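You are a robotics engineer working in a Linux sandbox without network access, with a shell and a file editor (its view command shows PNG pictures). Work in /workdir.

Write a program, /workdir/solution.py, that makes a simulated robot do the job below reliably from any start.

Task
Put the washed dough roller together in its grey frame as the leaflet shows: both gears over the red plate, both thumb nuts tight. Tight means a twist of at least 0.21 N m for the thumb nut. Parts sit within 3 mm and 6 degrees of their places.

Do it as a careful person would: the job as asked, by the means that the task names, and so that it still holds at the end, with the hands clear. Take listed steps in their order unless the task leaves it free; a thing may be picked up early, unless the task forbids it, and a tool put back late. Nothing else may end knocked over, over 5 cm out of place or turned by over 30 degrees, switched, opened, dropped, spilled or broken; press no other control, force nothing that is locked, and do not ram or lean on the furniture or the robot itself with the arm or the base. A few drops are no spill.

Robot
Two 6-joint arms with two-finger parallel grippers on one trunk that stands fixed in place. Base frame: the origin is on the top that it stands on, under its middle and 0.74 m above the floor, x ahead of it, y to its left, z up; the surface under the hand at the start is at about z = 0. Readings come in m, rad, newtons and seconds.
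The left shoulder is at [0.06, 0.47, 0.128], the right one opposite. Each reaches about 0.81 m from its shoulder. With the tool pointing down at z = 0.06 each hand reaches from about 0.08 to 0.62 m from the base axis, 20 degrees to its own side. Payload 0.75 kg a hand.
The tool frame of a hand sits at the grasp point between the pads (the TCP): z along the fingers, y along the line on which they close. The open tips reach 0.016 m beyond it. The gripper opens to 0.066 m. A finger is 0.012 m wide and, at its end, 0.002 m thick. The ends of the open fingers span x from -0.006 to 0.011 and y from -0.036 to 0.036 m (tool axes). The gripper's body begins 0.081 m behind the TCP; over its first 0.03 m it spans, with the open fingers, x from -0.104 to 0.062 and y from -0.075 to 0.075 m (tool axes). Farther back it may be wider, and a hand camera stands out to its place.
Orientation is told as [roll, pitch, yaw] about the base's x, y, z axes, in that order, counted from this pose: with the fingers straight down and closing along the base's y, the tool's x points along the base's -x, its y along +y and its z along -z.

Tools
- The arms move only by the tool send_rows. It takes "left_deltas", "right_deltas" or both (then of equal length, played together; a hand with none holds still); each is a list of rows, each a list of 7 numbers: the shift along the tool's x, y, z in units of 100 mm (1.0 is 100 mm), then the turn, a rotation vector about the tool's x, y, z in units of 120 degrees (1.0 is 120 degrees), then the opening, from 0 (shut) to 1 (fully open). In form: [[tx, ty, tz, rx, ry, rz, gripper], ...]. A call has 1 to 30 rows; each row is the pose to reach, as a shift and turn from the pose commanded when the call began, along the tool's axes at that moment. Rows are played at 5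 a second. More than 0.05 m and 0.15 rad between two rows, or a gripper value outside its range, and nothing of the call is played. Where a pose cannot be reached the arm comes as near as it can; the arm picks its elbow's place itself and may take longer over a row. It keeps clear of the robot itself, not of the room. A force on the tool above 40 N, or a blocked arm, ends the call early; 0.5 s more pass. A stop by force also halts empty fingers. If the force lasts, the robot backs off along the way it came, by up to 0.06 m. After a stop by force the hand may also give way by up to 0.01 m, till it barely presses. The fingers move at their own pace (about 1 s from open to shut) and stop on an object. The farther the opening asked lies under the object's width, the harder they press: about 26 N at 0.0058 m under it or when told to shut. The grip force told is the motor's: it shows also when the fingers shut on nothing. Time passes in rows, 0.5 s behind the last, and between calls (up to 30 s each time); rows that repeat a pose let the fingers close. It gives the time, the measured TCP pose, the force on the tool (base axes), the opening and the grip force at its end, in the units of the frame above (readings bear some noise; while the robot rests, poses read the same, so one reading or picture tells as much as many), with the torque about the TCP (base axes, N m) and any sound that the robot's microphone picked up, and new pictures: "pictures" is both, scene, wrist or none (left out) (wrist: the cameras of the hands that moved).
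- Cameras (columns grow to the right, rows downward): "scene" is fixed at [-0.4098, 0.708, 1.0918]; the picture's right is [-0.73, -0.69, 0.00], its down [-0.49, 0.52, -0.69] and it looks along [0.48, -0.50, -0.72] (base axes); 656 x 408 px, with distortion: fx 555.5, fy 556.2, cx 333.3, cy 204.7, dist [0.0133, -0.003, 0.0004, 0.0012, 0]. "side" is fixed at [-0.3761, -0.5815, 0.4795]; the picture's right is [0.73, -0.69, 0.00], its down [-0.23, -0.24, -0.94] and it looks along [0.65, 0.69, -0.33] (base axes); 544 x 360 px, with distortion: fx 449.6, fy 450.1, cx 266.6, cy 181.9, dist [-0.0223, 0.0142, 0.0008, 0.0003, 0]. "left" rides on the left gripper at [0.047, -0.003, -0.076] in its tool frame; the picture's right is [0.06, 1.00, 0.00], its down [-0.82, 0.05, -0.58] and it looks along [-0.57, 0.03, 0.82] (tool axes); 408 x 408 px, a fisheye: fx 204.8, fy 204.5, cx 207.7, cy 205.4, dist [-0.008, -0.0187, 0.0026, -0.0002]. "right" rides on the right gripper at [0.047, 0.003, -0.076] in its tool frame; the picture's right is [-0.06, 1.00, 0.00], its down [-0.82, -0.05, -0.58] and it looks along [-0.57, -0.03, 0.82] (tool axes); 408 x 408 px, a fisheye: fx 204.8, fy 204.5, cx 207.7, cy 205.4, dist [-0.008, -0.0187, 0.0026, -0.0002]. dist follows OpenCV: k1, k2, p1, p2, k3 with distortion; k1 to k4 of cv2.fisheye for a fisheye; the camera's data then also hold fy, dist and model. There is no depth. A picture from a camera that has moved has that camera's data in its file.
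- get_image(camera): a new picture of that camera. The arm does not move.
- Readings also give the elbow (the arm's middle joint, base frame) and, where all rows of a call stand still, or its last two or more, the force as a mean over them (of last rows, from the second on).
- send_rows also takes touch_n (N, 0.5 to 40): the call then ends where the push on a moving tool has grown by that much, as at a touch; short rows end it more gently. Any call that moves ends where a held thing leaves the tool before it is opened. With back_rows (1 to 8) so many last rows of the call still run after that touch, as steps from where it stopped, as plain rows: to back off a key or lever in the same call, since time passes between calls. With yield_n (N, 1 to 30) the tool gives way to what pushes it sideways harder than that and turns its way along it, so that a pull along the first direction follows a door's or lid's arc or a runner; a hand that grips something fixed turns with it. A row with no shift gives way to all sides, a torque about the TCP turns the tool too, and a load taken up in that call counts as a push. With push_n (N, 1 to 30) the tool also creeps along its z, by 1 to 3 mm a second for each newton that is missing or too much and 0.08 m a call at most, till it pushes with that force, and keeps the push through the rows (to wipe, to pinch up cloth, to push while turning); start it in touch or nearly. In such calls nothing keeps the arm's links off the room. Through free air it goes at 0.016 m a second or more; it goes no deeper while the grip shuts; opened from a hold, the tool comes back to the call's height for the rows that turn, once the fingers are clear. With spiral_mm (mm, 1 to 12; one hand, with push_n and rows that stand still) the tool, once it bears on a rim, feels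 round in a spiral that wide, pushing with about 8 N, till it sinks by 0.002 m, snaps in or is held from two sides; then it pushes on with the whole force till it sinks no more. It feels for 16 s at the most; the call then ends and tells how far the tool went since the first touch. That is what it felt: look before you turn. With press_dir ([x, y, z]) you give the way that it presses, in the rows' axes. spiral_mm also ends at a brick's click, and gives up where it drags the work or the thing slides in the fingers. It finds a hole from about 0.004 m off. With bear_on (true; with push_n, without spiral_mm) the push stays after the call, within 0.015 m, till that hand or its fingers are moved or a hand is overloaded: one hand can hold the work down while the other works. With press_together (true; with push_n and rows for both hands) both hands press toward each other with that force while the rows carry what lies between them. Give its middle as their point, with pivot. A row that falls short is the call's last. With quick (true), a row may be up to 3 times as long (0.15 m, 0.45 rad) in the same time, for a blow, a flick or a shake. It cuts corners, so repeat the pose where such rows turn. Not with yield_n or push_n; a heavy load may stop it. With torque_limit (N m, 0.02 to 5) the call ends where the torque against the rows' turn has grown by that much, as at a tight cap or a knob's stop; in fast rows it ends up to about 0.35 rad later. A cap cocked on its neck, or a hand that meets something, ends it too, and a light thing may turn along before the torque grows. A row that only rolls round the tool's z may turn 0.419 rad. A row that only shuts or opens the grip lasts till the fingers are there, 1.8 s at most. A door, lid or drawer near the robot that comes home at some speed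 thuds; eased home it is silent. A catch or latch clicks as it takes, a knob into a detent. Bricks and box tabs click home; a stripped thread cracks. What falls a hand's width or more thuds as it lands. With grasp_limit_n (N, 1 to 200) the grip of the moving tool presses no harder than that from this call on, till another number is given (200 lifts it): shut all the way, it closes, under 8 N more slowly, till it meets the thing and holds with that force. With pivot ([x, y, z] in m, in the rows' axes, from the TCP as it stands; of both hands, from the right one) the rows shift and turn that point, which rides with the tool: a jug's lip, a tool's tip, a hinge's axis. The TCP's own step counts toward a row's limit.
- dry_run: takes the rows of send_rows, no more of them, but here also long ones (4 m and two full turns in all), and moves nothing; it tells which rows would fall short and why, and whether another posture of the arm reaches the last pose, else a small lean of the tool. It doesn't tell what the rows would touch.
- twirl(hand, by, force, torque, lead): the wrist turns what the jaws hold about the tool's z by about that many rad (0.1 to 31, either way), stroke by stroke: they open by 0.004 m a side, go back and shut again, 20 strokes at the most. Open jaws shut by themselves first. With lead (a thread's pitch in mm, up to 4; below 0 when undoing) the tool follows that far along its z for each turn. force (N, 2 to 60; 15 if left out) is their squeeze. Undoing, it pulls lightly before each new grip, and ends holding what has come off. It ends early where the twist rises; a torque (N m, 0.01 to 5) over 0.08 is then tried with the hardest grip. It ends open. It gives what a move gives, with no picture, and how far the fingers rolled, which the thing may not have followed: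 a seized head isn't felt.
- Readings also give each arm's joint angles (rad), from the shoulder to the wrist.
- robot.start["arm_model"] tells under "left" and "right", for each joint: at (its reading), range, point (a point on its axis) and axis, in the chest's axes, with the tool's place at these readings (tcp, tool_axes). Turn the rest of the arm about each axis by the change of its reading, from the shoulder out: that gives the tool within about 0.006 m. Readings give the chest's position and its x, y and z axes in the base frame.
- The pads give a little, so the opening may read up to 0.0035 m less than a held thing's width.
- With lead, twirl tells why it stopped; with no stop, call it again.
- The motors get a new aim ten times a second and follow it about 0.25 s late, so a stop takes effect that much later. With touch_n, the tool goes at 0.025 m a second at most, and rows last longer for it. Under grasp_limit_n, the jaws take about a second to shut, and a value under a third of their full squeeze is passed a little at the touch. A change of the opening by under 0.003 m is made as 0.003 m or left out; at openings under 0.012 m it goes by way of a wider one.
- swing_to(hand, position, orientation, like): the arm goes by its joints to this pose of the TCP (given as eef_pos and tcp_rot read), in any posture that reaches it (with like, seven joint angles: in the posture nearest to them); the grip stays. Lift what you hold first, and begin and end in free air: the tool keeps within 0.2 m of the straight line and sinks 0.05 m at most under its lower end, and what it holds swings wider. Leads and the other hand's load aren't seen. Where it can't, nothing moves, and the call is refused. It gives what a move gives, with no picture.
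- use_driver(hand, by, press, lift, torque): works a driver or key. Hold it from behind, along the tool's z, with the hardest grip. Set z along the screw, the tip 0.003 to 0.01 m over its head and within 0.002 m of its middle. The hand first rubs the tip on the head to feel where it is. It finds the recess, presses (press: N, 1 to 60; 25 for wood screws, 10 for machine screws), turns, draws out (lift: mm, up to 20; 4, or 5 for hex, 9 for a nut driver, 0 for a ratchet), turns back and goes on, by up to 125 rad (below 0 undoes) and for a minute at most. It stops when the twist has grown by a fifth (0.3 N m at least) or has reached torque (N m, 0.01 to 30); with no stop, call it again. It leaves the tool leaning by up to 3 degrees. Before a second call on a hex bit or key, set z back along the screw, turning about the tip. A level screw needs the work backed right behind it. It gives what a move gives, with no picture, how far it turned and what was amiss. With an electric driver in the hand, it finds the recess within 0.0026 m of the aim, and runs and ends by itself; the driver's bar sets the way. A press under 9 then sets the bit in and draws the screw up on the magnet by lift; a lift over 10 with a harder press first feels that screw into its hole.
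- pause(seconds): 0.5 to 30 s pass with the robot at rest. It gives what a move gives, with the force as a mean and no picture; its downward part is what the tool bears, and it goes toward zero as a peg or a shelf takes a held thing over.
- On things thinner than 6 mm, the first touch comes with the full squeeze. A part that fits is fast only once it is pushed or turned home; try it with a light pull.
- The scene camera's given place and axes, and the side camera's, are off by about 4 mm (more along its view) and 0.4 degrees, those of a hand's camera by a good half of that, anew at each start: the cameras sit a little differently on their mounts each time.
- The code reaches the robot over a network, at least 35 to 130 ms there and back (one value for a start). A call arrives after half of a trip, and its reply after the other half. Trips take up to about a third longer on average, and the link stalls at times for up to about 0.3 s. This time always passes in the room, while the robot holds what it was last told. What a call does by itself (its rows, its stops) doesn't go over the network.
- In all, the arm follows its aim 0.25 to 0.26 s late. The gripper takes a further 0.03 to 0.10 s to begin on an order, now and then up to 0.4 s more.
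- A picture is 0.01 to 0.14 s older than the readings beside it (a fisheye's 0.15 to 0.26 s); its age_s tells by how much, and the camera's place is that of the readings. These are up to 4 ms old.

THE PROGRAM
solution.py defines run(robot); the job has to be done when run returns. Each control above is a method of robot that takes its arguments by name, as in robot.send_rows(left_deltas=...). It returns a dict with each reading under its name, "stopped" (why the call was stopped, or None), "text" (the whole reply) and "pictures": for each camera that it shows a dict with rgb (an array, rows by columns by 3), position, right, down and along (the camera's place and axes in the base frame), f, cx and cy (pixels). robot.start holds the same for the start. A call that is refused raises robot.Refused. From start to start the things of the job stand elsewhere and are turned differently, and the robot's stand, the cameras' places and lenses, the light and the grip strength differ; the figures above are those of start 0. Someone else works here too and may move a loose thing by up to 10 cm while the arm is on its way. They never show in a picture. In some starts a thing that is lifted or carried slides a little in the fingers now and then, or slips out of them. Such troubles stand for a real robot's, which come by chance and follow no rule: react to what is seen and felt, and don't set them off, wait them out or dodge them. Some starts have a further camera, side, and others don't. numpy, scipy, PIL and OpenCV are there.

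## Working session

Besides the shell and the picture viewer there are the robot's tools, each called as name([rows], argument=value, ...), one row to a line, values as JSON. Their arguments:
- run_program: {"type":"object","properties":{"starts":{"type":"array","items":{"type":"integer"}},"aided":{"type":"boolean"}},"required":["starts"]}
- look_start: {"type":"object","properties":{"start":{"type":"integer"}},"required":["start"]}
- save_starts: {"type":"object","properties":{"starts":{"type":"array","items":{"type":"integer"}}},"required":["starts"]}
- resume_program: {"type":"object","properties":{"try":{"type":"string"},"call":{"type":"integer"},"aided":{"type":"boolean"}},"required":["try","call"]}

Start 0 reads:
clock: 0.0
left_eef_pos: [0.3258, 0.1403, 0.282]
left_tcp_rot: [0.012, 0.01, -0.002]
left_ft_force: [-0.1, 0.4, -1.8]
left_torque: [0.0, -0.02, 0.01]
left_gripper_width: 0.0659
left_finger_force: 0.0
left_joint angles: [0.892, 0.271, 0.0, 1.028, 0.0, 1.859, 0.89]
left_elbow: [0.1471, 0.3631, 0.401]
right_eef_pos: [0.3192, -0.1542, 0.2834]
right_tcp_rot: [-0.009, 0.005, 0.0]
right_ft_force: [0.0, 0.2, -0.4]
right_torque: [-0.01, 0.03, -0.03]
right_gripper_width: 0.0659
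right_finger_force: 0.2
right_joint angles: [0.883, 0.206, 0.0, 1.117, -0.002, 1.829, 0.881]
right_elbow: [0.1359, -0.377, 0.4088]
chest position: [-0.0002, 0.0002, 0.1281]
chest axes: [[1.0, -0.0002, 0.0], [0.0002, 1.0, 0.0], [0.0, 0.0, 1.0]]
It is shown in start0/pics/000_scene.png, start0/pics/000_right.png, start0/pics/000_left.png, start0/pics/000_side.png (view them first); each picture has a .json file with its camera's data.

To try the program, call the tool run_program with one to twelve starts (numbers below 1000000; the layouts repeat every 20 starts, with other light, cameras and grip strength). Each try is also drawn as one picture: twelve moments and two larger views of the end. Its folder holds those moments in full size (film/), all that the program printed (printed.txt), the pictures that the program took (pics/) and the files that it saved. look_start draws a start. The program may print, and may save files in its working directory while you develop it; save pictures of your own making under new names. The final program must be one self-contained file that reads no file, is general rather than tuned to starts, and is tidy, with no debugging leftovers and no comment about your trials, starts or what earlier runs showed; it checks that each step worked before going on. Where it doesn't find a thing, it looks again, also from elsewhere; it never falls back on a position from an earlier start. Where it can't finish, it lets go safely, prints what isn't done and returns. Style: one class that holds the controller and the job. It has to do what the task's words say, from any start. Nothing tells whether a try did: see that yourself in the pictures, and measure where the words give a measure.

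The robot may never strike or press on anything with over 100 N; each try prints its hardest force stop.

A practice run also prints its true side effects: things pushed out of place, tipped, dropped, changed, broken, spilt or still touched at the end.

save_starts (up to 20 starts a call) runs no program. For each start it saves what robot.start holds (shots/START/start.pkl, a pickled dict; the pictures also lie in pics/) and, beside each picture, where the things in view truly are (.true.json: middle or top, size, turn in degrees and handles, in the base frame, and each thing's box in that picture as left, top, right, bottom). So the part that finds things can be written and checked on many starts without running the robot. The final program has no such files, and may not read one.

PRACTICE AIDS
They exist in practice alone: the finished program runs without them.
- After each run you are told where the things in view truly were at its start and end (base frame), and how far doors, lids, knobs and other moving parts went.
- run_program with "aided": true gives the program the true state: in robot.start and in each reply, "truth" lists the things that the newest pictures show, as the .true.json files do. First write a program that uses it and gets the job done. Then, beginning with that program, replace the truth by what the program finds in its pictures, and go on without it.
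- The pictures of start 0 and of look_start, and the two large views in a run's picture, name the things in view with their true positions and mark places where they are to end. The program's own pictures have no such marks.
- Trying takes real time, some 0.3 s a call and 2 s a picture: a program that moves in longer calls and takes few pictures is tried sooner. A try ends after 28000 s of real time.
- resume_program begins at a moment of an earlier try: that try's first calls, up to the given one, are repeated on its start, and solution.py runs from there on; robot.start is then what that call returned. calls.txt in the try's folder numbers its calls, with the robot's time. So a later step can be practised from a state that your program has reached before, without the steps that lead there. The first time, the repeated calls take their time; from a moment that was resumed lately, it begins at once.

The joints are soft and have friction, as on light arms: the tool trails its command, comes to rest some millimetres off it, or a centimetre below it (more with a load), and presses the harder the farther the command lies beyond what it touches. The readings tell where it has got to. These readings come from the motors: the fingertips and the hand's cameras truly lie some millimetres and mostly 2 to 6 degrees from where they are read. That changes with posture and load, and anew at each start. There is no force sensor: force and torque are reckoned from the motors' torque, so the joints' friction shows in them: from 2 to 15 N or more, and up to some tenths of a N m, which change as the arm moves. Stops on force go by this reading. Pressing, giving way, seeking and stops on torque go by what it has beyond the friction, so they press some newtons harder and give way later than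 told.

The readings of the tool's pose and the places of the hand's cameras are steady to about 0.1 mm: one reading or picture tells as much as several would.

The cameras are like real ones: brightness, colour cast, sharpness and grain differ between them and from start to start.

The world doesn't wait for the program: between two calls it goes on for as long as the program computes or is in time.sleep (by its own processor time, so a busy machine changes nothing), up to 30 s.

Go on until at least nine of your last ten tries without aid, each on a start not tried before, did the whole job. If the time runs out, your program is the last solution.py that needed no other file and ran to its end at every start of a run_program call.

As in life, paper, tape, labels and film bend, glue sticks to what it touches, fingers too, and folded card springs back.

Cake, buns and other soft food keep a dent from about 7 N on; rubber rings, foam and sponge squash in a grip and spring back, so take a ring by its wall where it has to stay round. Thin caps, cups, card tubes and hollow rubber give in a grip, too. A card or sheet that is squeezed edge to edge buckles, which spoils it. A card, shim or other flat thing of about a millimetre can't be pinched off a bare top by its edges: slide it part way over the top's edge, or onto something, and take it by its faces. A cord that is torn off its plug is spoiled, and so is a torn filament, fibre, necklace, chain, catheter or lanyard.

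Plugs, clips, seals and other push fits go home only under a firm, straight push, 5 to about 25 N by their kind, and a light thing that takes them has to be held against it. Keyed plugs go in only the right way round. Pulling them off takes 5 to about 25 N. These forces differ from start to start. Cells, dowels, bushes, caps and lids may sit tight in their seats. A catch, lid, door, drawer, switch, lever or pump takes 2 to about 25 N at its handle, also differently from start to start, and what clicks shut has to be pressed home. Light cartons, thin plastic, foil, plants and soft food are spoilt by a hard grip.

```bash
cd /workdir; ls -laR . | head -50; nproc; free -g; python3 -V; python3 -c "import cv2, scipy, numpy; print(cv2.__version__, scipy.__version__, numpy.__version__)"
```

```text
.:
total 16
drwxr-xr-x  4 agent agent 4096 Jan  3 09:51 .
drwxr-xr-x 22 root  root  4096 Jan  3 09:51 ..
drwxr-xr-x  2 agent agent 4096 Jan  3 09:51 pics
drwxr-xr-x  3 agent agent 4096 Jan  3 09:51 start0

./pics:
total 8
drwxr-xr-x 2 agent agent 4096 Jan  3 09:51 .
drwxr-xr-x 4 agent agent 4096 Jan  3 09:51 ..

./start0:
total 12
drwxr-xr-x 3 agent agent 4096 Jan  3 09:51 .
drwxr-xr-x 4 agent agent 4096 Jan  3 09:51 ..
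drwxr-xr-x 2 agent agent 4096 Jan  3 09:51 pics

./start0/pics:
total 1160
drwxr-xr-x 2 agent agent   4096 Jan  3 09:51 .
drwxr-xr-x 3 agent agent   4096 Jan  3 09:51 ..
-rw-r--r-- 1 agent agent    275 Jan  1  1970 000_left.json
-rw-r--r-- 1 agent agent 235105 Jan  1  1970 000_left.png
-rw-r--r-- 1 agent agent    275 Jan  1  1970 000_right.json
-rw-r--r-- 1 agent agent 223398 Jan  1  1970 000_right.png
-rw-r--r-- 1 agent agent    276 Jan  1  1970 000_scene.json
-rw-r--r-- 1 agent agent 414469 Jan  1  1970 000_scene.png
-rw-r--r-- 1 agent agent    275 Jan  1  1970 000_side.json
-rw-r--r-- 1 agent agent 279854 Jan  1  1970 000_side.png
2
               total        used        free      shared  buff/cache   available
Mem:               3           0           3           0           0           3
Swap:              0           0           0
Python 3.13.15
4.12.0 1.16.1 2.3.5
```

View /workdir/start0/pics/000_scene.png

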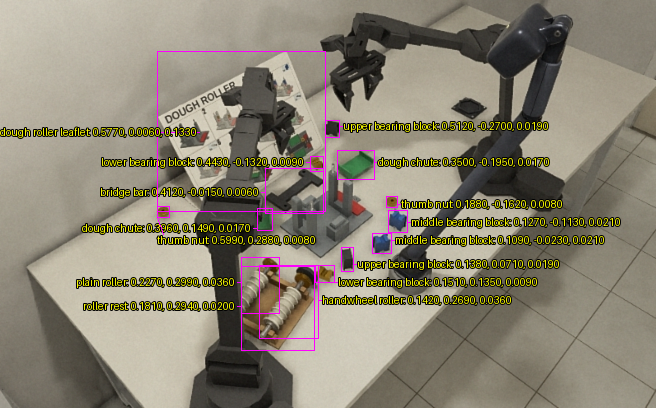

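View /workdir/start0/pics/000_right.png

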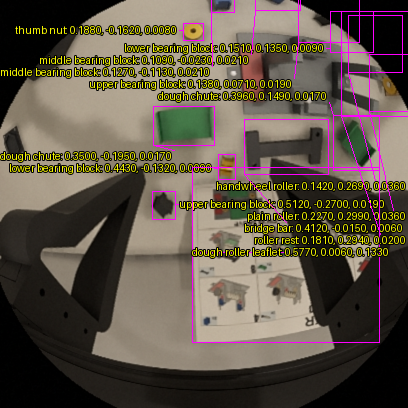

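View /workdir/start0/pics/000_left.png

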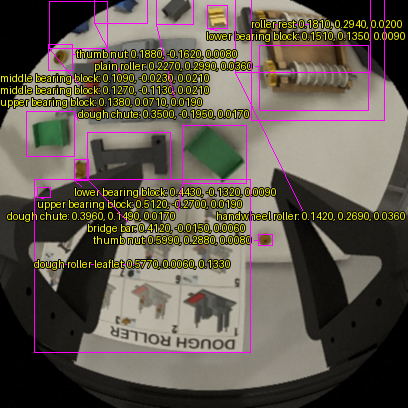

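View /workdir/start0/pics/000_side.png

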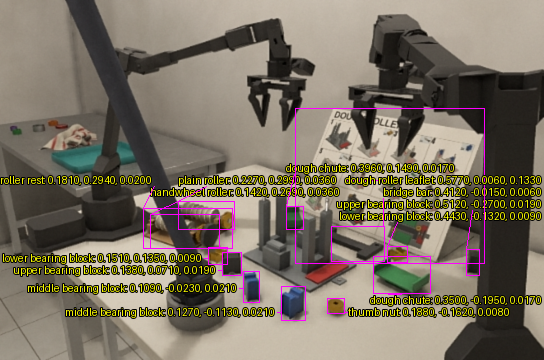

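save_starts(starts=[0,1,2,3,4,5,6,7,8,9,10,11,12,13,14,15,16,17,18,19])

```text
shots/0: start.pkl, pics/000_scene.true.json, pics/000_right.true.json, pics/000_left.true.json, pics/000_side.true.json
shots/1: start.pkl, pics/000_scene.true.json, pics/000_right.true.json, pics/000_left.true.json, pics/000_side.true.json
shots/2: start.pkl, pics/000_scene.true.json, pics/000_right.true.json, pics/000_left.true.json, pics/000_side.true.json
shots/3: start.pkl, pics/000_scene.true.json, pics/000_right.true.json, pics/000_left.true.json, pics/000_side.true.json
shots/4: start.pkl, pics/000_scene.true.json, pics/000_right.true.json, pics/000_left.true.json, pics/000_side.true.json
shots/5: start.pkl, pics/000_scene.true.json, pics/000_right.true.json, pics/000_left.true.json, pics/000_side.true.json
shots/6: start.pkl, pics/000_scene.true.json, pics/000_right.true.json, pics/000_left.true.json, pics/000_side.true.json
shots/7: start.pkl, pics/000_scene.true.json, pics/000_right.true.json, pics/000_left.true.json, pics/000_side.true.json
shots/8: start.pkl, pics/000_scene.true.json, pics/000_right.true.json, pics/000_left.true.json, pics/000_side.true.json
shots/9: start.pkl, pics/000_scene.true.json, pics/000_right.true.json, pics/000_left.true.json, pics/000_side.true.json
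shots/10: start.pkl, pics/000_scene.true.json, pics/000_right.true.json, pics/000_left.true.json, pics/000_side.true.json
shots/11: start.pkl, pics/000_scene.true.json, pics/000_right.true.json, pics/000_left.true.json, pics/000_side.true.json
shots/12: start.pkl, pics/000_scene.true.json, pics/000_right.true.json, pics/000_left.true.json, pics/000_side.true.json
shots/13: start.pkl, pics/000_scene.true.json, pics/000_right.true.json, pics/000_left.true.json, pics/000_side.true.json
shots/14: start.pkl, pics/000_scene.true.json, pics/000_right.true.json, pics/000_left.true.json, pics/000_side.true.json
shots/15: start.pkl, pics/000_scene.true.json, pics/000_right.true.json, pics/000_left.true.json, pics/000_side.true.json
shots/16: start.pkl, pics/000_scene.true.json, pics/000_right.true.json, pics/000_left.true.json, pics/000_side.true.json
shots/17: start.pkl, pics/000_scene.true.json, pics/000_right.true.json, pics/000_left.true.json, pics/000_side.true.json
shots/18: start.pkl, pics/000_scene.true.json, pics/000_right.true.json, pics/000_left.true.json, pics/000_side.true.json
shots/19: start.pkl, pics/000_scene.true.json, pics/000_right.true.json, pics/000_left.true.json, pics/000_side.true.json
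```

```bash
cd /workdir; cat start0/pics/*.json; pip list 2>/dev/null; which gcc g++ cc
```

```text
{"position": [0.2798, 0.1363, 0.3589], "right": [-0.0599, 0.9981, 0.0138], "down": [0.8225, 0.0415, 0.5672], "along": [0.5656, 0.0453, -0.8235], "f": 204.8, "cx": 207.7, "cy": 205.4, "fy": 204.5, "dist": [-0.008, -0.0187, 0.0026, -0.0002], "model": "fisheye", "age_s": 0.186}{"position": [0.2724, -0.1505, 0.3591], "right": [0.0575, 0.9983, -0.0079], "down": [0.82, -0.0427, 0.5707], "along": [0.5694, -0.0393, -0.821], "f": 204.8, "cx": 207.7, "cy": 205.4, "fy": 204.5, "dist": [-0.008, -0.0187, 0.0026, -0.0002], "model": "fisheye", "age_s": 0.195}{"position": [-0.4098, 0.708, 1.0918], "right": [-0.7266, -0.6871, 0.0], "down": [-0.4943, 0.5228, -0.6945], "along": [0.4772, -0.5046, -0.7195], "f": 555.5, "cx": 333.3, "cy": 204.7, "fy": 556.2, "dist": [0.0133, -0.003, 0.0004, 0.0012, 0], "model": "radial", "age_s": 0.053}{"position": [-0.3761, -0.5815, 0.4795], "right": [0.7273, -0.6864, 0.0], "down": [-0.2251, -0.2385, -0.9447], "along": [0.6484, 0.687, -0.328], "f": 449.6, "cx": 266.6, "cy": 181.9, "fy": 450.1, "dist": [-0.0223, 0.0142, 0.0008, 0.0003, 0], "model": "radial", "age_s": 0.08}which: no gcc in (/usr/local/sbin:/usr/local/bin:/usr/sbin:/usr/bin:/sbin:/bin)
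which: no g++ in (/usr/local/sbin:/usr/local/bin:/usr/sbin:/usr/bin:/sbin:/bin)
which: no cc in (/usr/local/sbin:/usr/local/bin:/usr/sbin:/usr/bin:/sbin:/bin)
```

```bash
cd /workdir; ls -R shots/0; cat shots/0/pics/000_scene.true.json; python3 -c "
import pickle
s=pickle.load(open('shots/0/start.pkl','rb'))
for k,v in s.items():
    if k=='pictures':
        for c,p in v.items():
            print(c,{a:(b if a!='rgb' else b.shape) for a,b in p.items()})
    else: print(k,':',v)
"; python3 - <<E
import importlib.metadata as m
print([ (d.name,d.version) for d in m.distributions()])
E
```

```text
shots/0:
pics
start.pkl

shots/0/pics:
000_left.json
000_left.png
000_left.true.json
000_right.json
000_right.png
000_right.true.json
000_scene.json
000_scene.png
000_scene.true.json
000_side.json
000_side.png
000_side.true.json
{"time_s": 0.0, "things": [{"name": "lower bearing block", "centre": [0.151, 0.135, 0.009], "size": [0.023, 0.038, 0.018], "yaw": 105.0, "tilt": 0, "foot_top_z": [0.0, 0.018], "box": [315, 265, 334, 282]}, {"name": "lower bearing block", "centre": [0.443, -0.132, 0.009], "size": [0.023, 0.038, 0.018], "yaw": 74.0, "tilt": 0, "foot_top_z": [0.0, 0.018], "box": [310, 156, 323, 171]}, {"name": "middle bearing block", "centre": [0.109, -0.023, 0.021], "size": [0.023, 0.038, 0.041], "yaw": -29.0, "tilt": 0, "foot_top_z": [0.0, 0.041], "box": [372, 233, 391, 253]}, {"name": "middle bearing block", "centre": [0.127, -0.113, 0.021], "size": [0.023, 0.038, 0.041], "yaw": 94.0, "tilt": 0, "foot_top_z": [0.0, 0.041], "box": [388, 210, 407, 232]}, {"name": "upper bearing block", "centre": [0.138, 0.071, 0.019], "size": [0.023, 0.038, 0.038], "yaw": 54.0, "tilt": 0, "foot_top_z": [0.0, 0.038], "box": [341, 247, 353, 271]}, {"name": "upper bearing block", "centre": [0.512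, -0.27, 0.019], "size": [0.023, 0.038, 0.038], "yaw": 116.0, "tilt": 0, "foot_top_z": [0.0, 0.038], "box": [325, 120, 339, 137]}, {"name": "handwheel roller", "centre": [0.142, 0.269, 0.036], "size": [0.193, 0.056, 0.056], "yaw": -76.0, "tilt": 9, "foot_top_z": [0.004, 0.068], "box": [259, 265, 318, 338]}, {"name": "plain roller", "centre": [0.227, 0.299, 0.036], "size": [0.176, 0.04, 0.04], "yaw": -76.0, "tilt": 9, "foot_top_z": [0.013, 0.059], "box": [241, 257, 279, 313]}, {"name": "dough chute", "centre": [0.396, 0.149, 0.017], "size": [0.092, 0.056, 0.034], "yaw": -129.0, "tilt": 0, "foot_top_z": [0.0, 0.034], "box": [257, 208, 272, 230]}, {"name": "dough chute", "centre": [0.35, -0.195, 0.017], "size": [0.092, 0.056, 0.034], "yaw": -93.0, "tilt": 0, "foot_top_z": [0.0, 0.034], "box": [337, 150, 374, 179]}, {"name": "bridge bar", "centre": [0.412, -0.015, 0.006], "size": [0.154, 0.076, 0.012], "yaw": -87.0, "tilt": 0, "foot_top_z": [0.0, 0.012], "box": [265, 168, 323, 213]}, {"name": "thumb nut", "centre": [0.599, 0.288, 0.008], "size": [0.03, 0.03, 0.016], "yaw": 32.0, "tilt": 0, "foot_top_z": [0.0, 0.016], "box": [157, 206, 169, 217]}, {"name": "thumb nut", "centre": [0.188, -0.162, 0.008], "size": [0.03, 0.03, 0.016], "yaw": 17.0, "tilt": 0, "foot_top_z": [0.0, 0.016], "box": [386, 196, 397, 207]}, {"name": "dough roller leaflet", "centre": [0.577, 0.006, 0.133], "size": [0.42, 0.193, 0.265], "yaw": -90.0, "tilt": 0, "foot_top_z": [0.0, 0.265], "box": [157, 51, 325, 211]}, {"name": "roller rest", "centre": [0.181, 0.294, 0.02], "size": [0.15, 0.16, 0.039], "yaw": -76.0, "tilt": 0, "foot_top_z": [0.0, 0.039], "box": [241, 266, 314, 350]}]}stopped : None
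text : clock: 0.0
left_eef_pos: [0.3258, 0.1403, 0.282]
left_tcp_rot: [0.012, 0.01, -0.002]
left_ft_force: [-0.1, 0.4, -1.8]
left_torque: [0.0, -0.02, 0.01]
left_gripper_width: 0.0659
left_finger_force: 0.0
left_joint angles: [0.892, 0.271, 0.0, 1.028, 0.0, 1.859, 0.89]
left_elbow: [0.1471, 0.3631, 0.401]
right_eef_pos: [0.3192, -0.1542, 0.2834]
right_tcp_rot: [-0.009, 0.005, 0.0]
right_ft_force: [0.0, 0.2, -0.4]
right_torque: [-0.01, 0.03, -0.03]
right_gripper_width: 0.0659
right_finger_force: 0.2
right_joint angles: [0.883, 0.206, 0.0, 1.117, -0.002, 1.829, 0.881]
right_elbow: [0.1359, -0.377, 0.4088]
chest position: [-0.0002, 0.0002, 0.1281]
chest axes: [[1.0, -0.0002, 0.0], [0.0002, 1.0, 0.0], [0.0, 0.0, 1.0]]
clock : 0.0
left_eef_pos : [0.3258, 0.1403, 0.282]
left_tcp_rot : [0.012, 0.01, -0.002]
left_ft_force : [-0.1, 0.4, -1.8]
left_torque : [0.0, -0.02, 0.01]
left_gripper_width : 0.0659
left_finger_force : 0.0
left_joint angles : [0.892, 0.271, 0.0, 1.028, 0.0, 1.859, 0.89]
left_elbow : [0.1471, 0.3631, 0.401]
right_eef_pos : [0.3192, -0.1542, 0.2834]
right_tcp_rot : [-0.009, 0.005, 0.0]
right_ft_force : [0.0, 0.2, -0.4]
right_torque : [-0.01, 0.03, -0.03]
right_gripper_width : 0.0659
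right_finger_force : 0.2
right_joint angles : [0.883, 0.206, 0.0, 1.117, -0.002, 1.829, 0.881]
right_elbow : [0.1359, -0.377, 0.4088]
chest position : [-0.0002, 0.0002, 0.1281]
chest axes : [[1.0, -0.0002, 0.0], [0.0002, 1.0, 0.0], [0.0, 0.0, 1.0]]
scene {'position': array([-0.4098,  0.708 ,  1.0918]), 'right': array([-0.7266, -0.6871,  0.    ]), 'down': array([-0.4943,  0.5228, -0.6945]), 'along': array([ 0.4772, -0.5046, -0.7195]), 'f': 555.5, 'cx': 333.3, 'cy': 204.7, 'fy': 556.2, 'dist': array([ 0.0133, -0.003 ,  0.0004,  0.0012,  0.    ]), 'model': 'radial', 'age_s': 0.053, 'rgb': (408, 656, 3)}
right {'position': array([ 0.2724, -0.1505,  0.3591]), 'right': array([ 0.0575,  0.9983, -0.0079]), 'down': array([ 0.82  , -0.0427,  0.5707]), 'along': array([ 0.5694, -0.0393, -0.821 ]), 'f': 204.8, 'cx': 207.7, 'cy': 205.4, 'fy': 204.5, 'dist': array([-0.008 , -0.0187,  0.0026, -0.0002]), 'model': 'fisheye', 'age_s': 0.195, 'rgb': (408, 408, 3)}
left {'position': array([0.2798, 0.1363, 0.3589]), 'right': array([-0.0599,  0.9981,  0.0138]), 'down': array([0.8225, 0.0415, 0.5672]), 'along': array([ 0.5656,  0.0453, -0.8235]), 'f': 204.8, 'cx': 207.7, 'cy': 205.4, 'fy': 204.5, 'dist': array([-0.008 , -0.0187,  0.0026, -0.0002]), 'model': 'fisheye', 'age_s': 0.186, 'rgb': (408, 408, 3)}
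side {'position': array([-0.3761, -0.5815,  0.4795]), 'right': array([ 0.7273, -0.6864,  0.    ]), 'down': array([-0.2251, -0.2385, -0.9447]), 'along': array([ 0.6484,  0.687 , -0.328 ]), 'f': 449.6, 'cx': 266.6, 'cy': 181.9, 'fy': 450.1, 'dist': array([-0.0223,  0.0142,  0.0008,  0.0003,  0.    ]), 'model': 'radial', 'age_s': 0.08, 'rgb': (360, 544, 3)}
arm_model : {'left': {'at': [0.89221, 0.27122, 0.0, 1.02782, 0.00052, 1.8586, 0.89029], 'range': [[-3.05433, 3.05433], [-1.81514, 1.22173], [0.0, 0.0], [0.03491, 3.10669], [-3.05433, 3.05433], [-1.8326, 2.19911], [-3.05433, 3.05433]], 'point': [[0.06, 0.47, -0.048], [0.06, 0.47, 0.0], [0.06, 0.47, 0.0], [0.1465, 0.3628, 0.2731], [0.2674, 0.2128, 0.3268], [0.3279, 0.1378, 0.3536], [0.3268, 0.1391, 0.2489]], 'axis': [[0.0, 0.0, -1.0], [0.7785, 0.6277, 0.0], [0.0, 0.0, 0.0], [0.7785, 0.6277, 0.0], [-0.6046, 0.75, -0.2683], [0.7786, 0.6276, -0.0004], [0.0105, -0.0123, 0.9999]], 'slides': [False, False, False, False, False, False, False], 'tcp': [0.3258, 0.1402, 0.1539], 'tool_axes': [[-1.0, 0.0013, 0.0097], [0.0014, 0.9999, 0.0123], [-0.0097, 0.0123, -0.9999]]}, 'right': {'at': [0.88383, 0.20612, 0.0, 1.11719, -0.00105, 1.82823, 0.88174], 'range': [[-3.05433, 3.05433], [-1.81514, 1.22173], [0.0, 0.0], [0.03491, 3.10669], [-3.05433, 3.05433], [-1.8326, 2.19911], [-3.05433, 3.05433]], 'point': [[0.06, -0.47, -0.048], [0.06, -0.47, 0.0], [0.06, -0.47, 0.0], [0.1359, -0.3775, 0.2815], [0.2589, -0.2275, 0.3305], [0.3204, -0.1526, 0.355], [0.3198, -0.1534, 0.2502]], 'axis': [[0.0, 0.0, 1.0], [-0.7732, 0.6342, 0.0], [0.0, 0.0, 0.0], [-0.7732, 0.6342, 0.0], [0.6149, 0.7496, 0.2449], [-0.773, 0.6344, -0.0011], [-0.0055, -0.0084, -1.0]], 'slides': [False, False, False, False, False, False, False], 'tcp': [0.3194, -0.1542, 0.1552], 'tool_axes':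 [[-1.0, -0.001, 0.0047], [-0.001, 1.0, -0.0084], [-0.0047, -0.0084, -1.0]]}}
[('opencv-python-headless', '4.12.0.88'), ('PyOpenGL', '3.1.10'), ('scipy', '1.16.1'), ('pillow', '12.3.0'), ('fsspec', '2024.12.0'), ('numpy', '2.3.5'), ('absl-py', '2.2.2'), ('glfw', '2.10.0'), ('mujoco', '3.10.0'), ('etils', '1.12.0'), ('typing_extensions', '4.15.0'), ('importlib_resources', '6.4.4'), ('zipp', '3.21.0')]
```

```bash
cd /workdir; mkdir -p v; cat > up.py <<'E'
import sys,cv2
# up.py in out scale [x0 y0 x1 y1]
im=cv2.imread(sys.argv[1]); s=float(sys.argv[3])
if len(sys.argv)>4:
    x0,y0,x1,y1=map(int,sys.argv[4:8]); im=im[y0:y1,x0:x1]
cv2.imwrite(sys.argv[2],cv2.resize(im,None,fx=s,fy=s,interpolation=cv2.INTER_CUBIC))
E
python3 up.py shots/0/pics/000_scene.png v/a.png 4 140 40 440 360
python3 up.py shots/0/pics/000_side.png v/b.png 3.5 130 90 500 340
python3 up.py shots/0/pics/000_left.png v/c.png 3
python3 up.py shots/0/pics/000_right.png v/d.png 3
```

```text
(no output)
```

View /workdir/v/a.png

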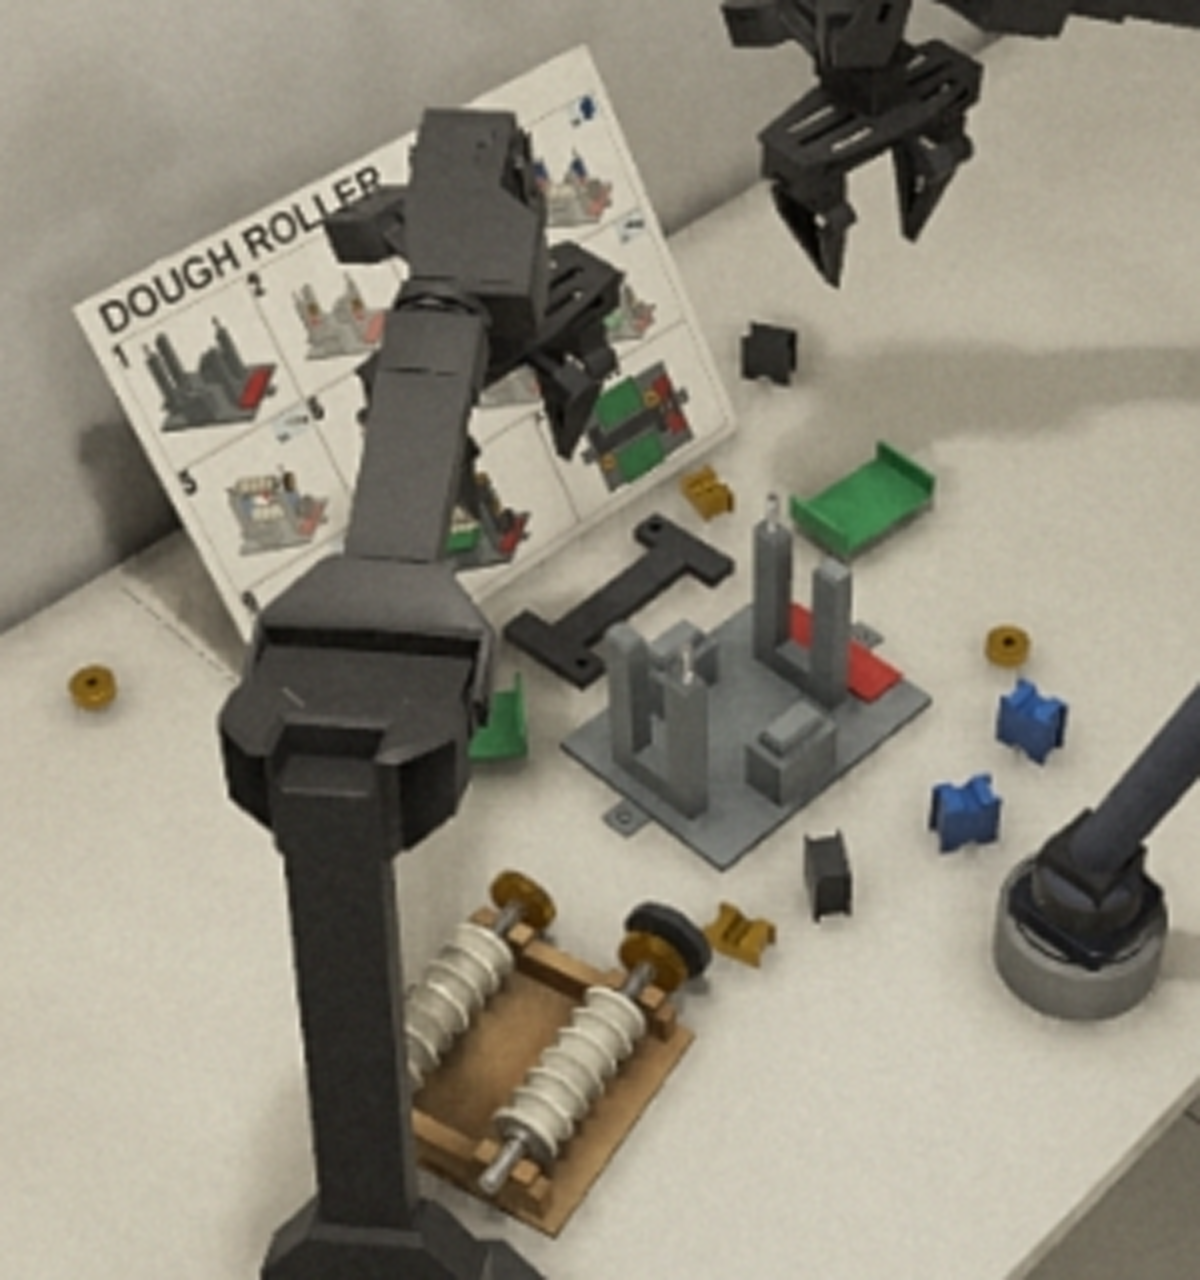

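View /workdir/v/b.png

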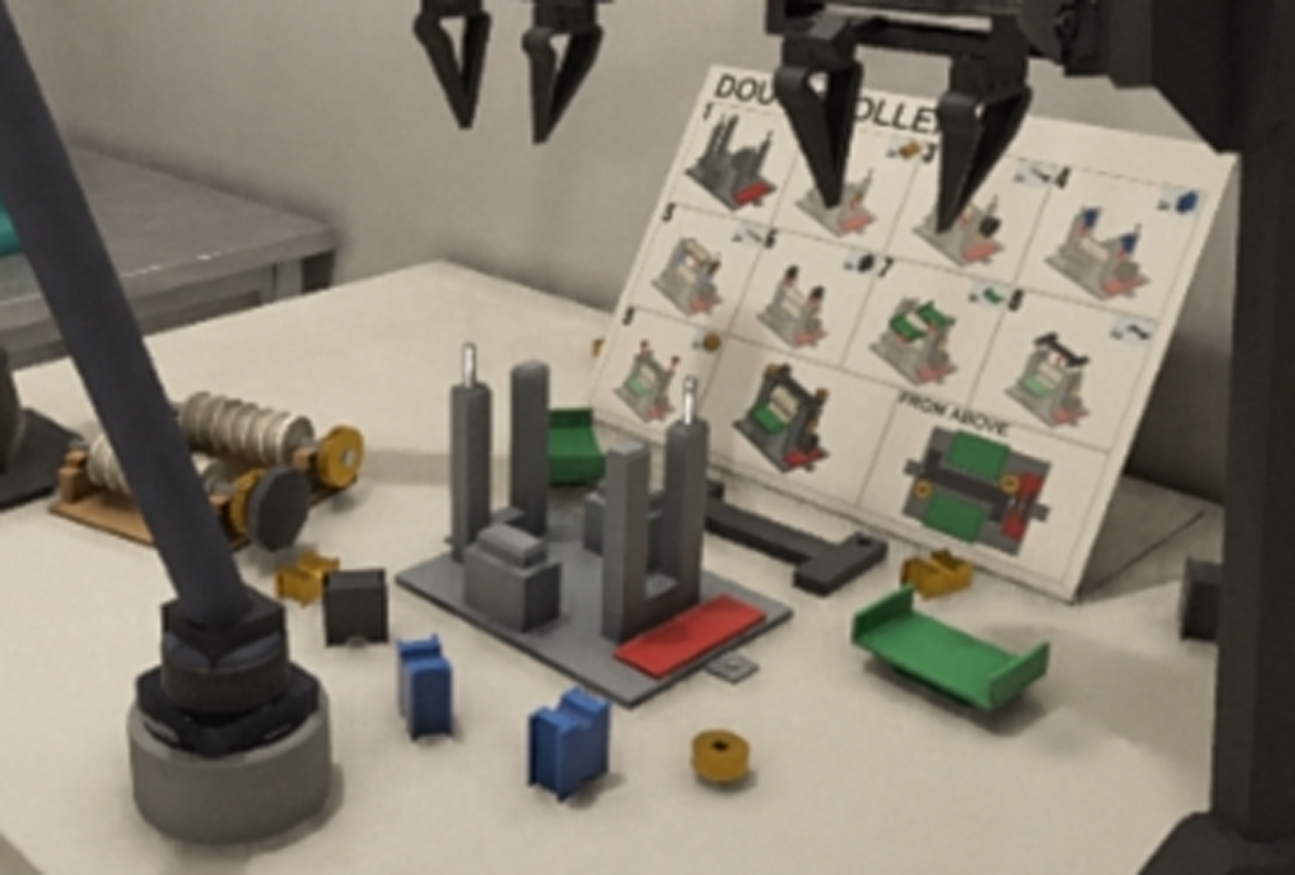

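View /workdir/v/c.png

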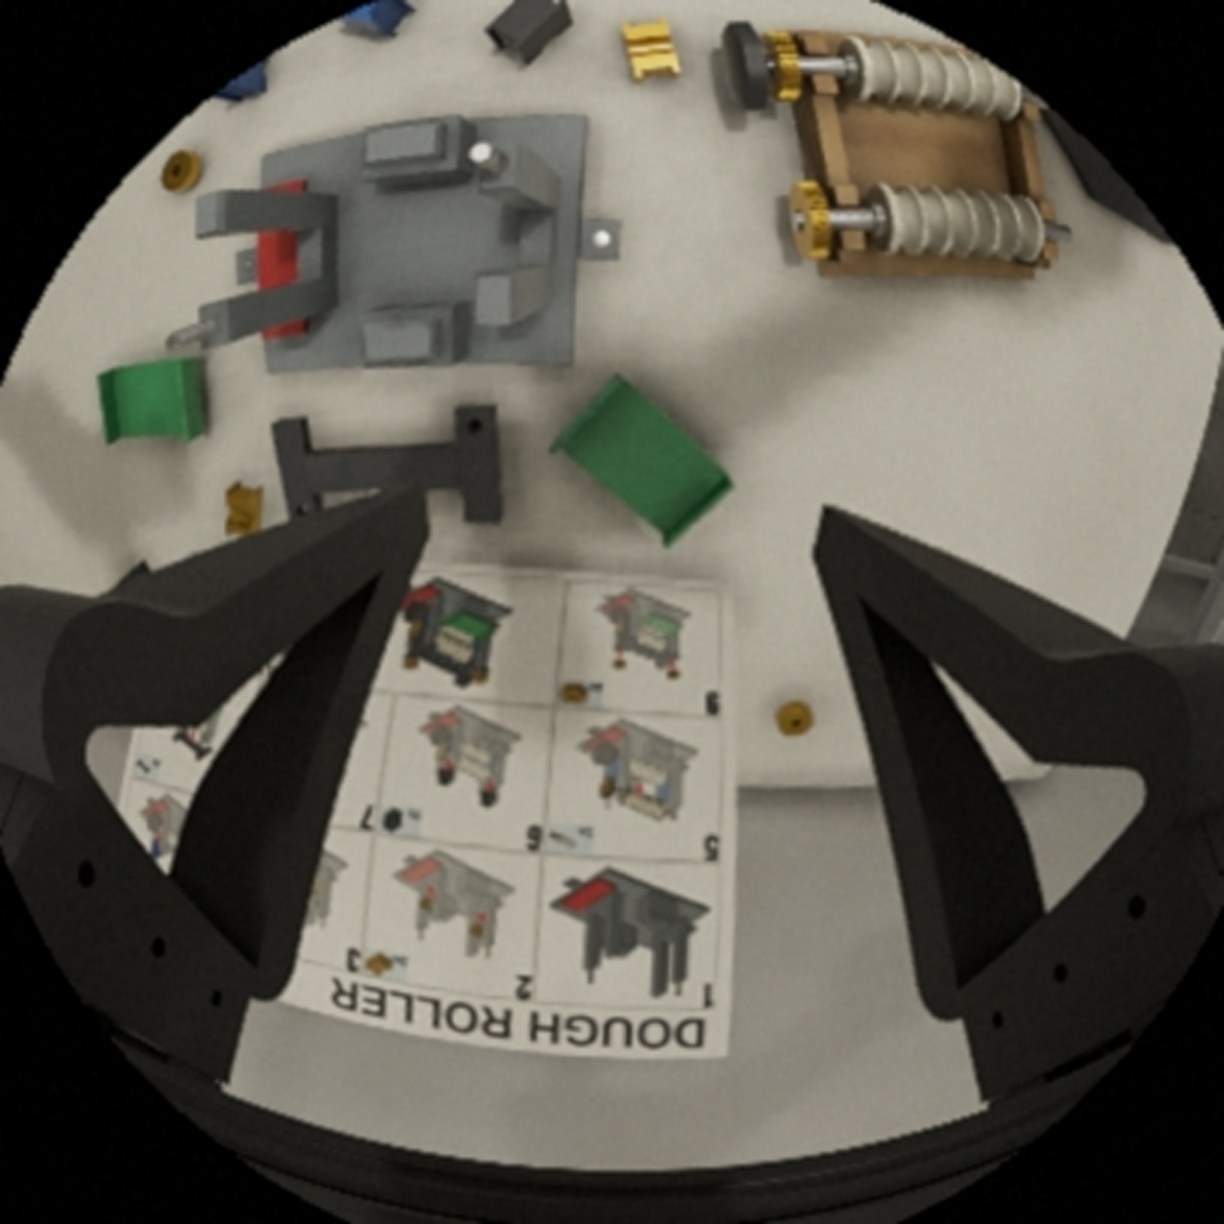

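View /workdir/v/d.png

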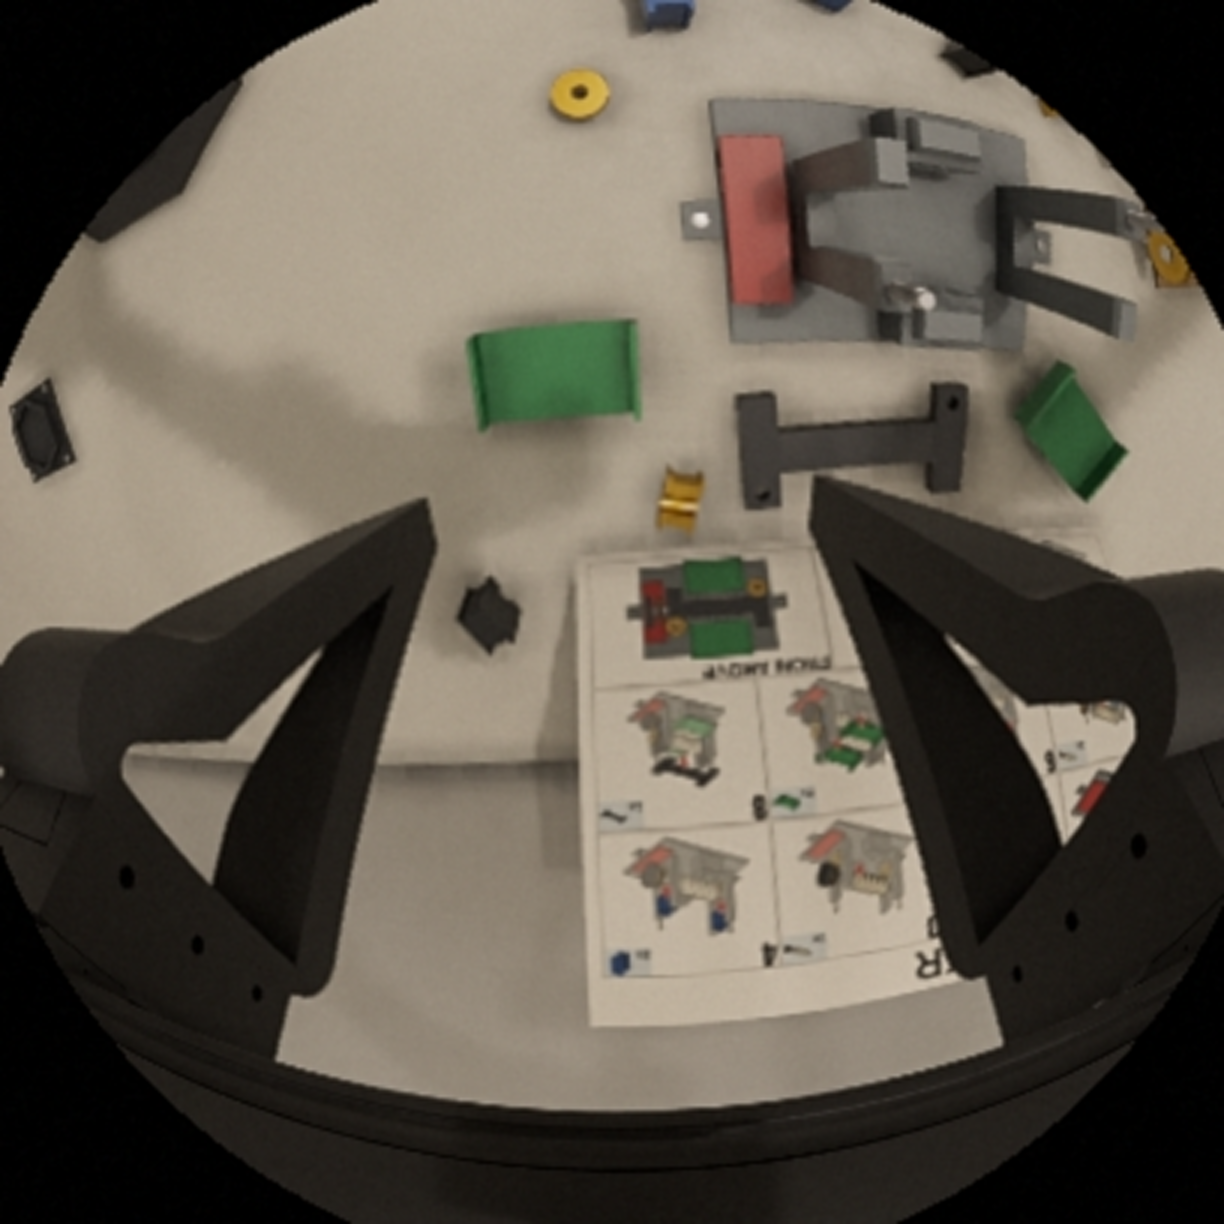

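```bash
cd /workdir; python3 - <<'E'
import cv2,numpy as np,json
for k in range(0,20,6):
    ims=[]
    for s in range(k,min(k+6,20)):
        im=cv2.imread(f'shots/{s}/pics/000_scene.png'); 
        cv2.putText(im,str(s),(5,25),0,1,(0,0,255),2); ims.append(cv2.resize(im,(656,408)))
    while len(ims)<6: ims.append(ims[0]*0)
    cv2.imwrite(f'v/sc{k}.png',np.vstack([np.hstack(ims[i:i+2]) for i in (0,2,4)]))
import pickle
for s in range(20):
    st=pickle.load(open(f'shots/{s}/start.pkl','rb'))
    print(s,[ (c,p['rgb'].shape[:2],p['f'],np.round(p['position'],2).tolist()) for c,p in st['pictures'].items()], st['chest position'], st['arm_model']['left']['point'][0])
E
```

```text
0 [('scene', (408, 656), 555.5, [-0.41, 0.71, 1.09]), ('right', (408, 408), 204.8, [0.27, -0.15, 0.36]), ('left', (408, 408), 204.8, [0.28, 0.14, 0.36]), ('side', (360, 544), 449.6, [-0.38, -0.58, 0.48])] [-0.0002, 0.0002, 0.1281] [0.06, 0.47, -0.048]
1 [('scene', (408, 656), 528.9, [-0.16, 0.6, 0.84]), ('right', (408, 408), 204.8, [0.31, -0.4, 0.36]), ('left', (408, 408), 204.8, [0.35, 0.47, 0.36]), ('side', (360, 544), 470.4, [0.33, 0.97, 0.36])] [0.0, -0.0001, 0.128] [0.06, 0.47, -0.048]
2 [('scene', (408, 656), 555.5, [-0.33, 0.94, 1.51]), ('right', (408, 408), 204.8, [0.23, -0.1, 0.38]), ('left', (408, 408), 204.8, [0.28, 0.14, 0.36]), ('side', (360, 544), 468.6, [0.04, 0.93, 0.48])] [-0.0002, 0.0001, 0.1279] [0.06, 0.47, -0.048]
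3 [('scene', (408, 656), 555.5, [-0.62, 0.96, 1.32]), ('right', (408, 408), 204.8, [0.28, -0.26, 0.36]), ('left', (408, 408), 204.8, [0.23, 0.08, 0.36]), ('side', (360, 544), 421.5, [-0.01, 0.12, 1.1])] [-0.0, -0.0001, 0.128] [0.06, 0.47, -0.048]
4 [('scene', (408, 656), 555.5, [0.3, 1.23, 0.88]), ('right', (408, 408), 204.8, [0.24, -0.2, 0.36]), ('left', (408, 408), 204.8, [0.23, 0.07, 0.38]), ('side', (360, 544), 470.4, [0.03, -0.86, 0.47])] [0.0001, -0.0001, 0.128] [0.06, 0.47, -0.048]
5 [('scene', (408, 656), 555.5, [-0.31, 0.51, 0.9]), ('right', (408, 408), 204.8, [0.33, -0.47, 0.36]), ('left', (408, 408), 204.8, [0.35, 0.47, 0.36]), ('side', (360, 544), 470.4, [0.36, -1.38, 0.41])] [-0.0001, 0.0, 0.128] [0.06, 0.47, -0.048]
6 [('scene', (408, 656), 549.1, [0.51, 0.89, 1.29]), ('right', (408, 408), 204.8, [0.25, -0.19, 0.36]), ('left', (408, 408), 204.8, [0.24, 0.06, 0.36]), ('side', (360, 544), 470.4, [-0.35, -0.67, 0.49])] [-0.0, 0.0, 0.128] [0.06, 0.47, -0.048]
7 [('scene', (408, 656), 427.6, [0.34, 0.75, 0.84]), ('right', (408, 408), 204.8, [0.25, -0.18, 0.36]), ('left', (408, 408), 204.8, [0.24, 0.05, 0.36]), ('side', (360, 544), 470.4, [-0.1, -0.79, 0.45])] [-0.0001, -0.0001, 0.1279] [0.06, 0.47, -0.048]
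8 [('scene', (408, 656), 555.5, [-0.15, 0.51, 1.01]), ('right', (408, 408), 204.8, [0.27, -0.16, 0.36]), ('left', (408, 408), 204.8, [0.23, 0.08, 0.36]), ('side', (360, 544), 470.4, [-0.39, -0.61, 0.57])] [0.0002, -0.0002, 0.1281] [0.06, 0.47, -0.048]
9 [('scene', (408, 656), 437.8, [-0.25, -0.37, 0.99]), ('right', (408, 408), 204.8, [0.27, -0.27, 0.41]), ('left', (408, 408), 204.8, [0.25, 0.47, 0.4]), ('side', (360, 544), 412.6, [0.47, -0.87, 0.38])] [-0.0, -0.0, 0.128] [0.06, 0.47, -0.048]
10 [('scene', (408, 656), 544.9, [-0.31, 0.63, 0.93]), ('right', (408, 408), 204.8, [0.29, -0.35, 0.36]), ('left', (408, 408), 204.8, [0.35, 0.47, 0.36]), ('side', (360, 544), 418.2, [0.39, -1.05, 0.4])] [0.0001, -0.0002, 0.1281] [0.06, 0.47, -0.048]
11 [('scene', (408, 656), 426.0, [0.59, 0.6, 1.03]), ('right', (408, 408), 204.8, [0.24, -0.2, 0.36]), ('left', (408, 408), 204.8, [0.23, 0.08, 0.36]), ('side', (360, 544), 453.8, [-0.41, -0.64, 0.54])] [0.0, -0.0001, 0.1279] [0.06, 0.47, -0.048]
12 [('scene', (408, 656), 406.4, [0.03, 0.58, 1.02]), ('right', (408, 408), 204.8, [0.24, -0.2, 0.36]), ('left', (408, 408), 204.8, [0.35, 0.47, 0.36]), ('side', (360, 544), 428.9, [0.38, -0.92, 0.39])] [0.0001, -0.0001, 0.1279] [0.06, 0.47, -0.048]
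13 [('scene', (408, 656), 555.5, [-0.35, -1.24, 1.19]), ('right', (408, 408), 204.8, [0.25, -0.18, 0.36]), ('left', (408, 408), 204.8, [0.24, 0.06, 0.36]), ('side', (360, 544), 470.4, [-0.12, -1.19, 0.54])] [0.0, -0.0001, 0.128] [0.06, 0.47, -0.048]
14 [('scene', (408, 656), 440.1, [0.59, 0.74, 0.85]), ('right', (408, 408), 204.8, [0.25, -0.19, 0.38]), ('left', (408, 408), 204.8, [0.24, 0.07, 0.36]), ('side', (360, 544), 451.9, [0.01, 1.01, 0.41])] [-0.0001, -0.0003, 0.128] [0.06, 0.47, -0.048]
15 [('scene', (408, 656), 407.3, [-0.11, 0.5, 1.04]), ('right', (408, 408), 204.8, [0.21, -0.36, 0.38]), ('left', (408, 408), 204.8, [0.35, 0.47, 0.38]), ('side', (360, 544), 470.4, [-0.67, 0.87, 0.75])] [-0.0, 0.0001, 0.1279] [0.06, 0.47, -0.048]
16 [('scene', (408, 656), 555.5, [-0.47, 0.67, 1.16]), ('right', (408, 408), 204.8, [0.25, -0.3, 0.42]), ('left', (408, 408), 204.8, [0.25, 0.47, 0.4]), ('side', (360, 544), 457.1, [-0.27, -0.72, 0.56])] [0.0, 0.0, 0.1279] [0.06, 0.47, -0.048]
17 [('scene', (408, 656), 472.4, [-0.17, -0.47, 1.0]), ('right', (408, 408), 204.8, [0.28, -0.46, 0.39]), ('left', (408, 408), 204.8, [0.25, 0.47, 0.4]), ('side', (360, 544), 439.7, [0.02, 0.94, 0.45])] [-0.0001, 0.0, 0.128] [0.06, 0.47, -0.048]
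18 [('scene', (408, 656), 428.7, [-0.14, 0.51, 1.02]), ('right', (408, 408), 204.8, [0.26, -0.37, 0.38]), ('left', (408, 408), 204.8, [0.35, 0.47, 0.38]), ('side', (360, 544), 458.0, [0.29, -1.01, 0.39])] [-0.0, 0.0002, 0.128] [0.06, 0.47, -0.048]
19 [('scene', (408, 656), 485.1, [0.54, 0.72, 0.84]), ('right', (408, 408), 204.8, [0.24, -0.2, 0.36]), ('left', (408, 408), 204.8, [0.24, 0.05, 0.36]), ('side', (360, 544), 467.3, [-0.13, -0.85, 0.46])] [0.0, -0.0001, 0.128] [0.06, 0.47, -0.048]
```

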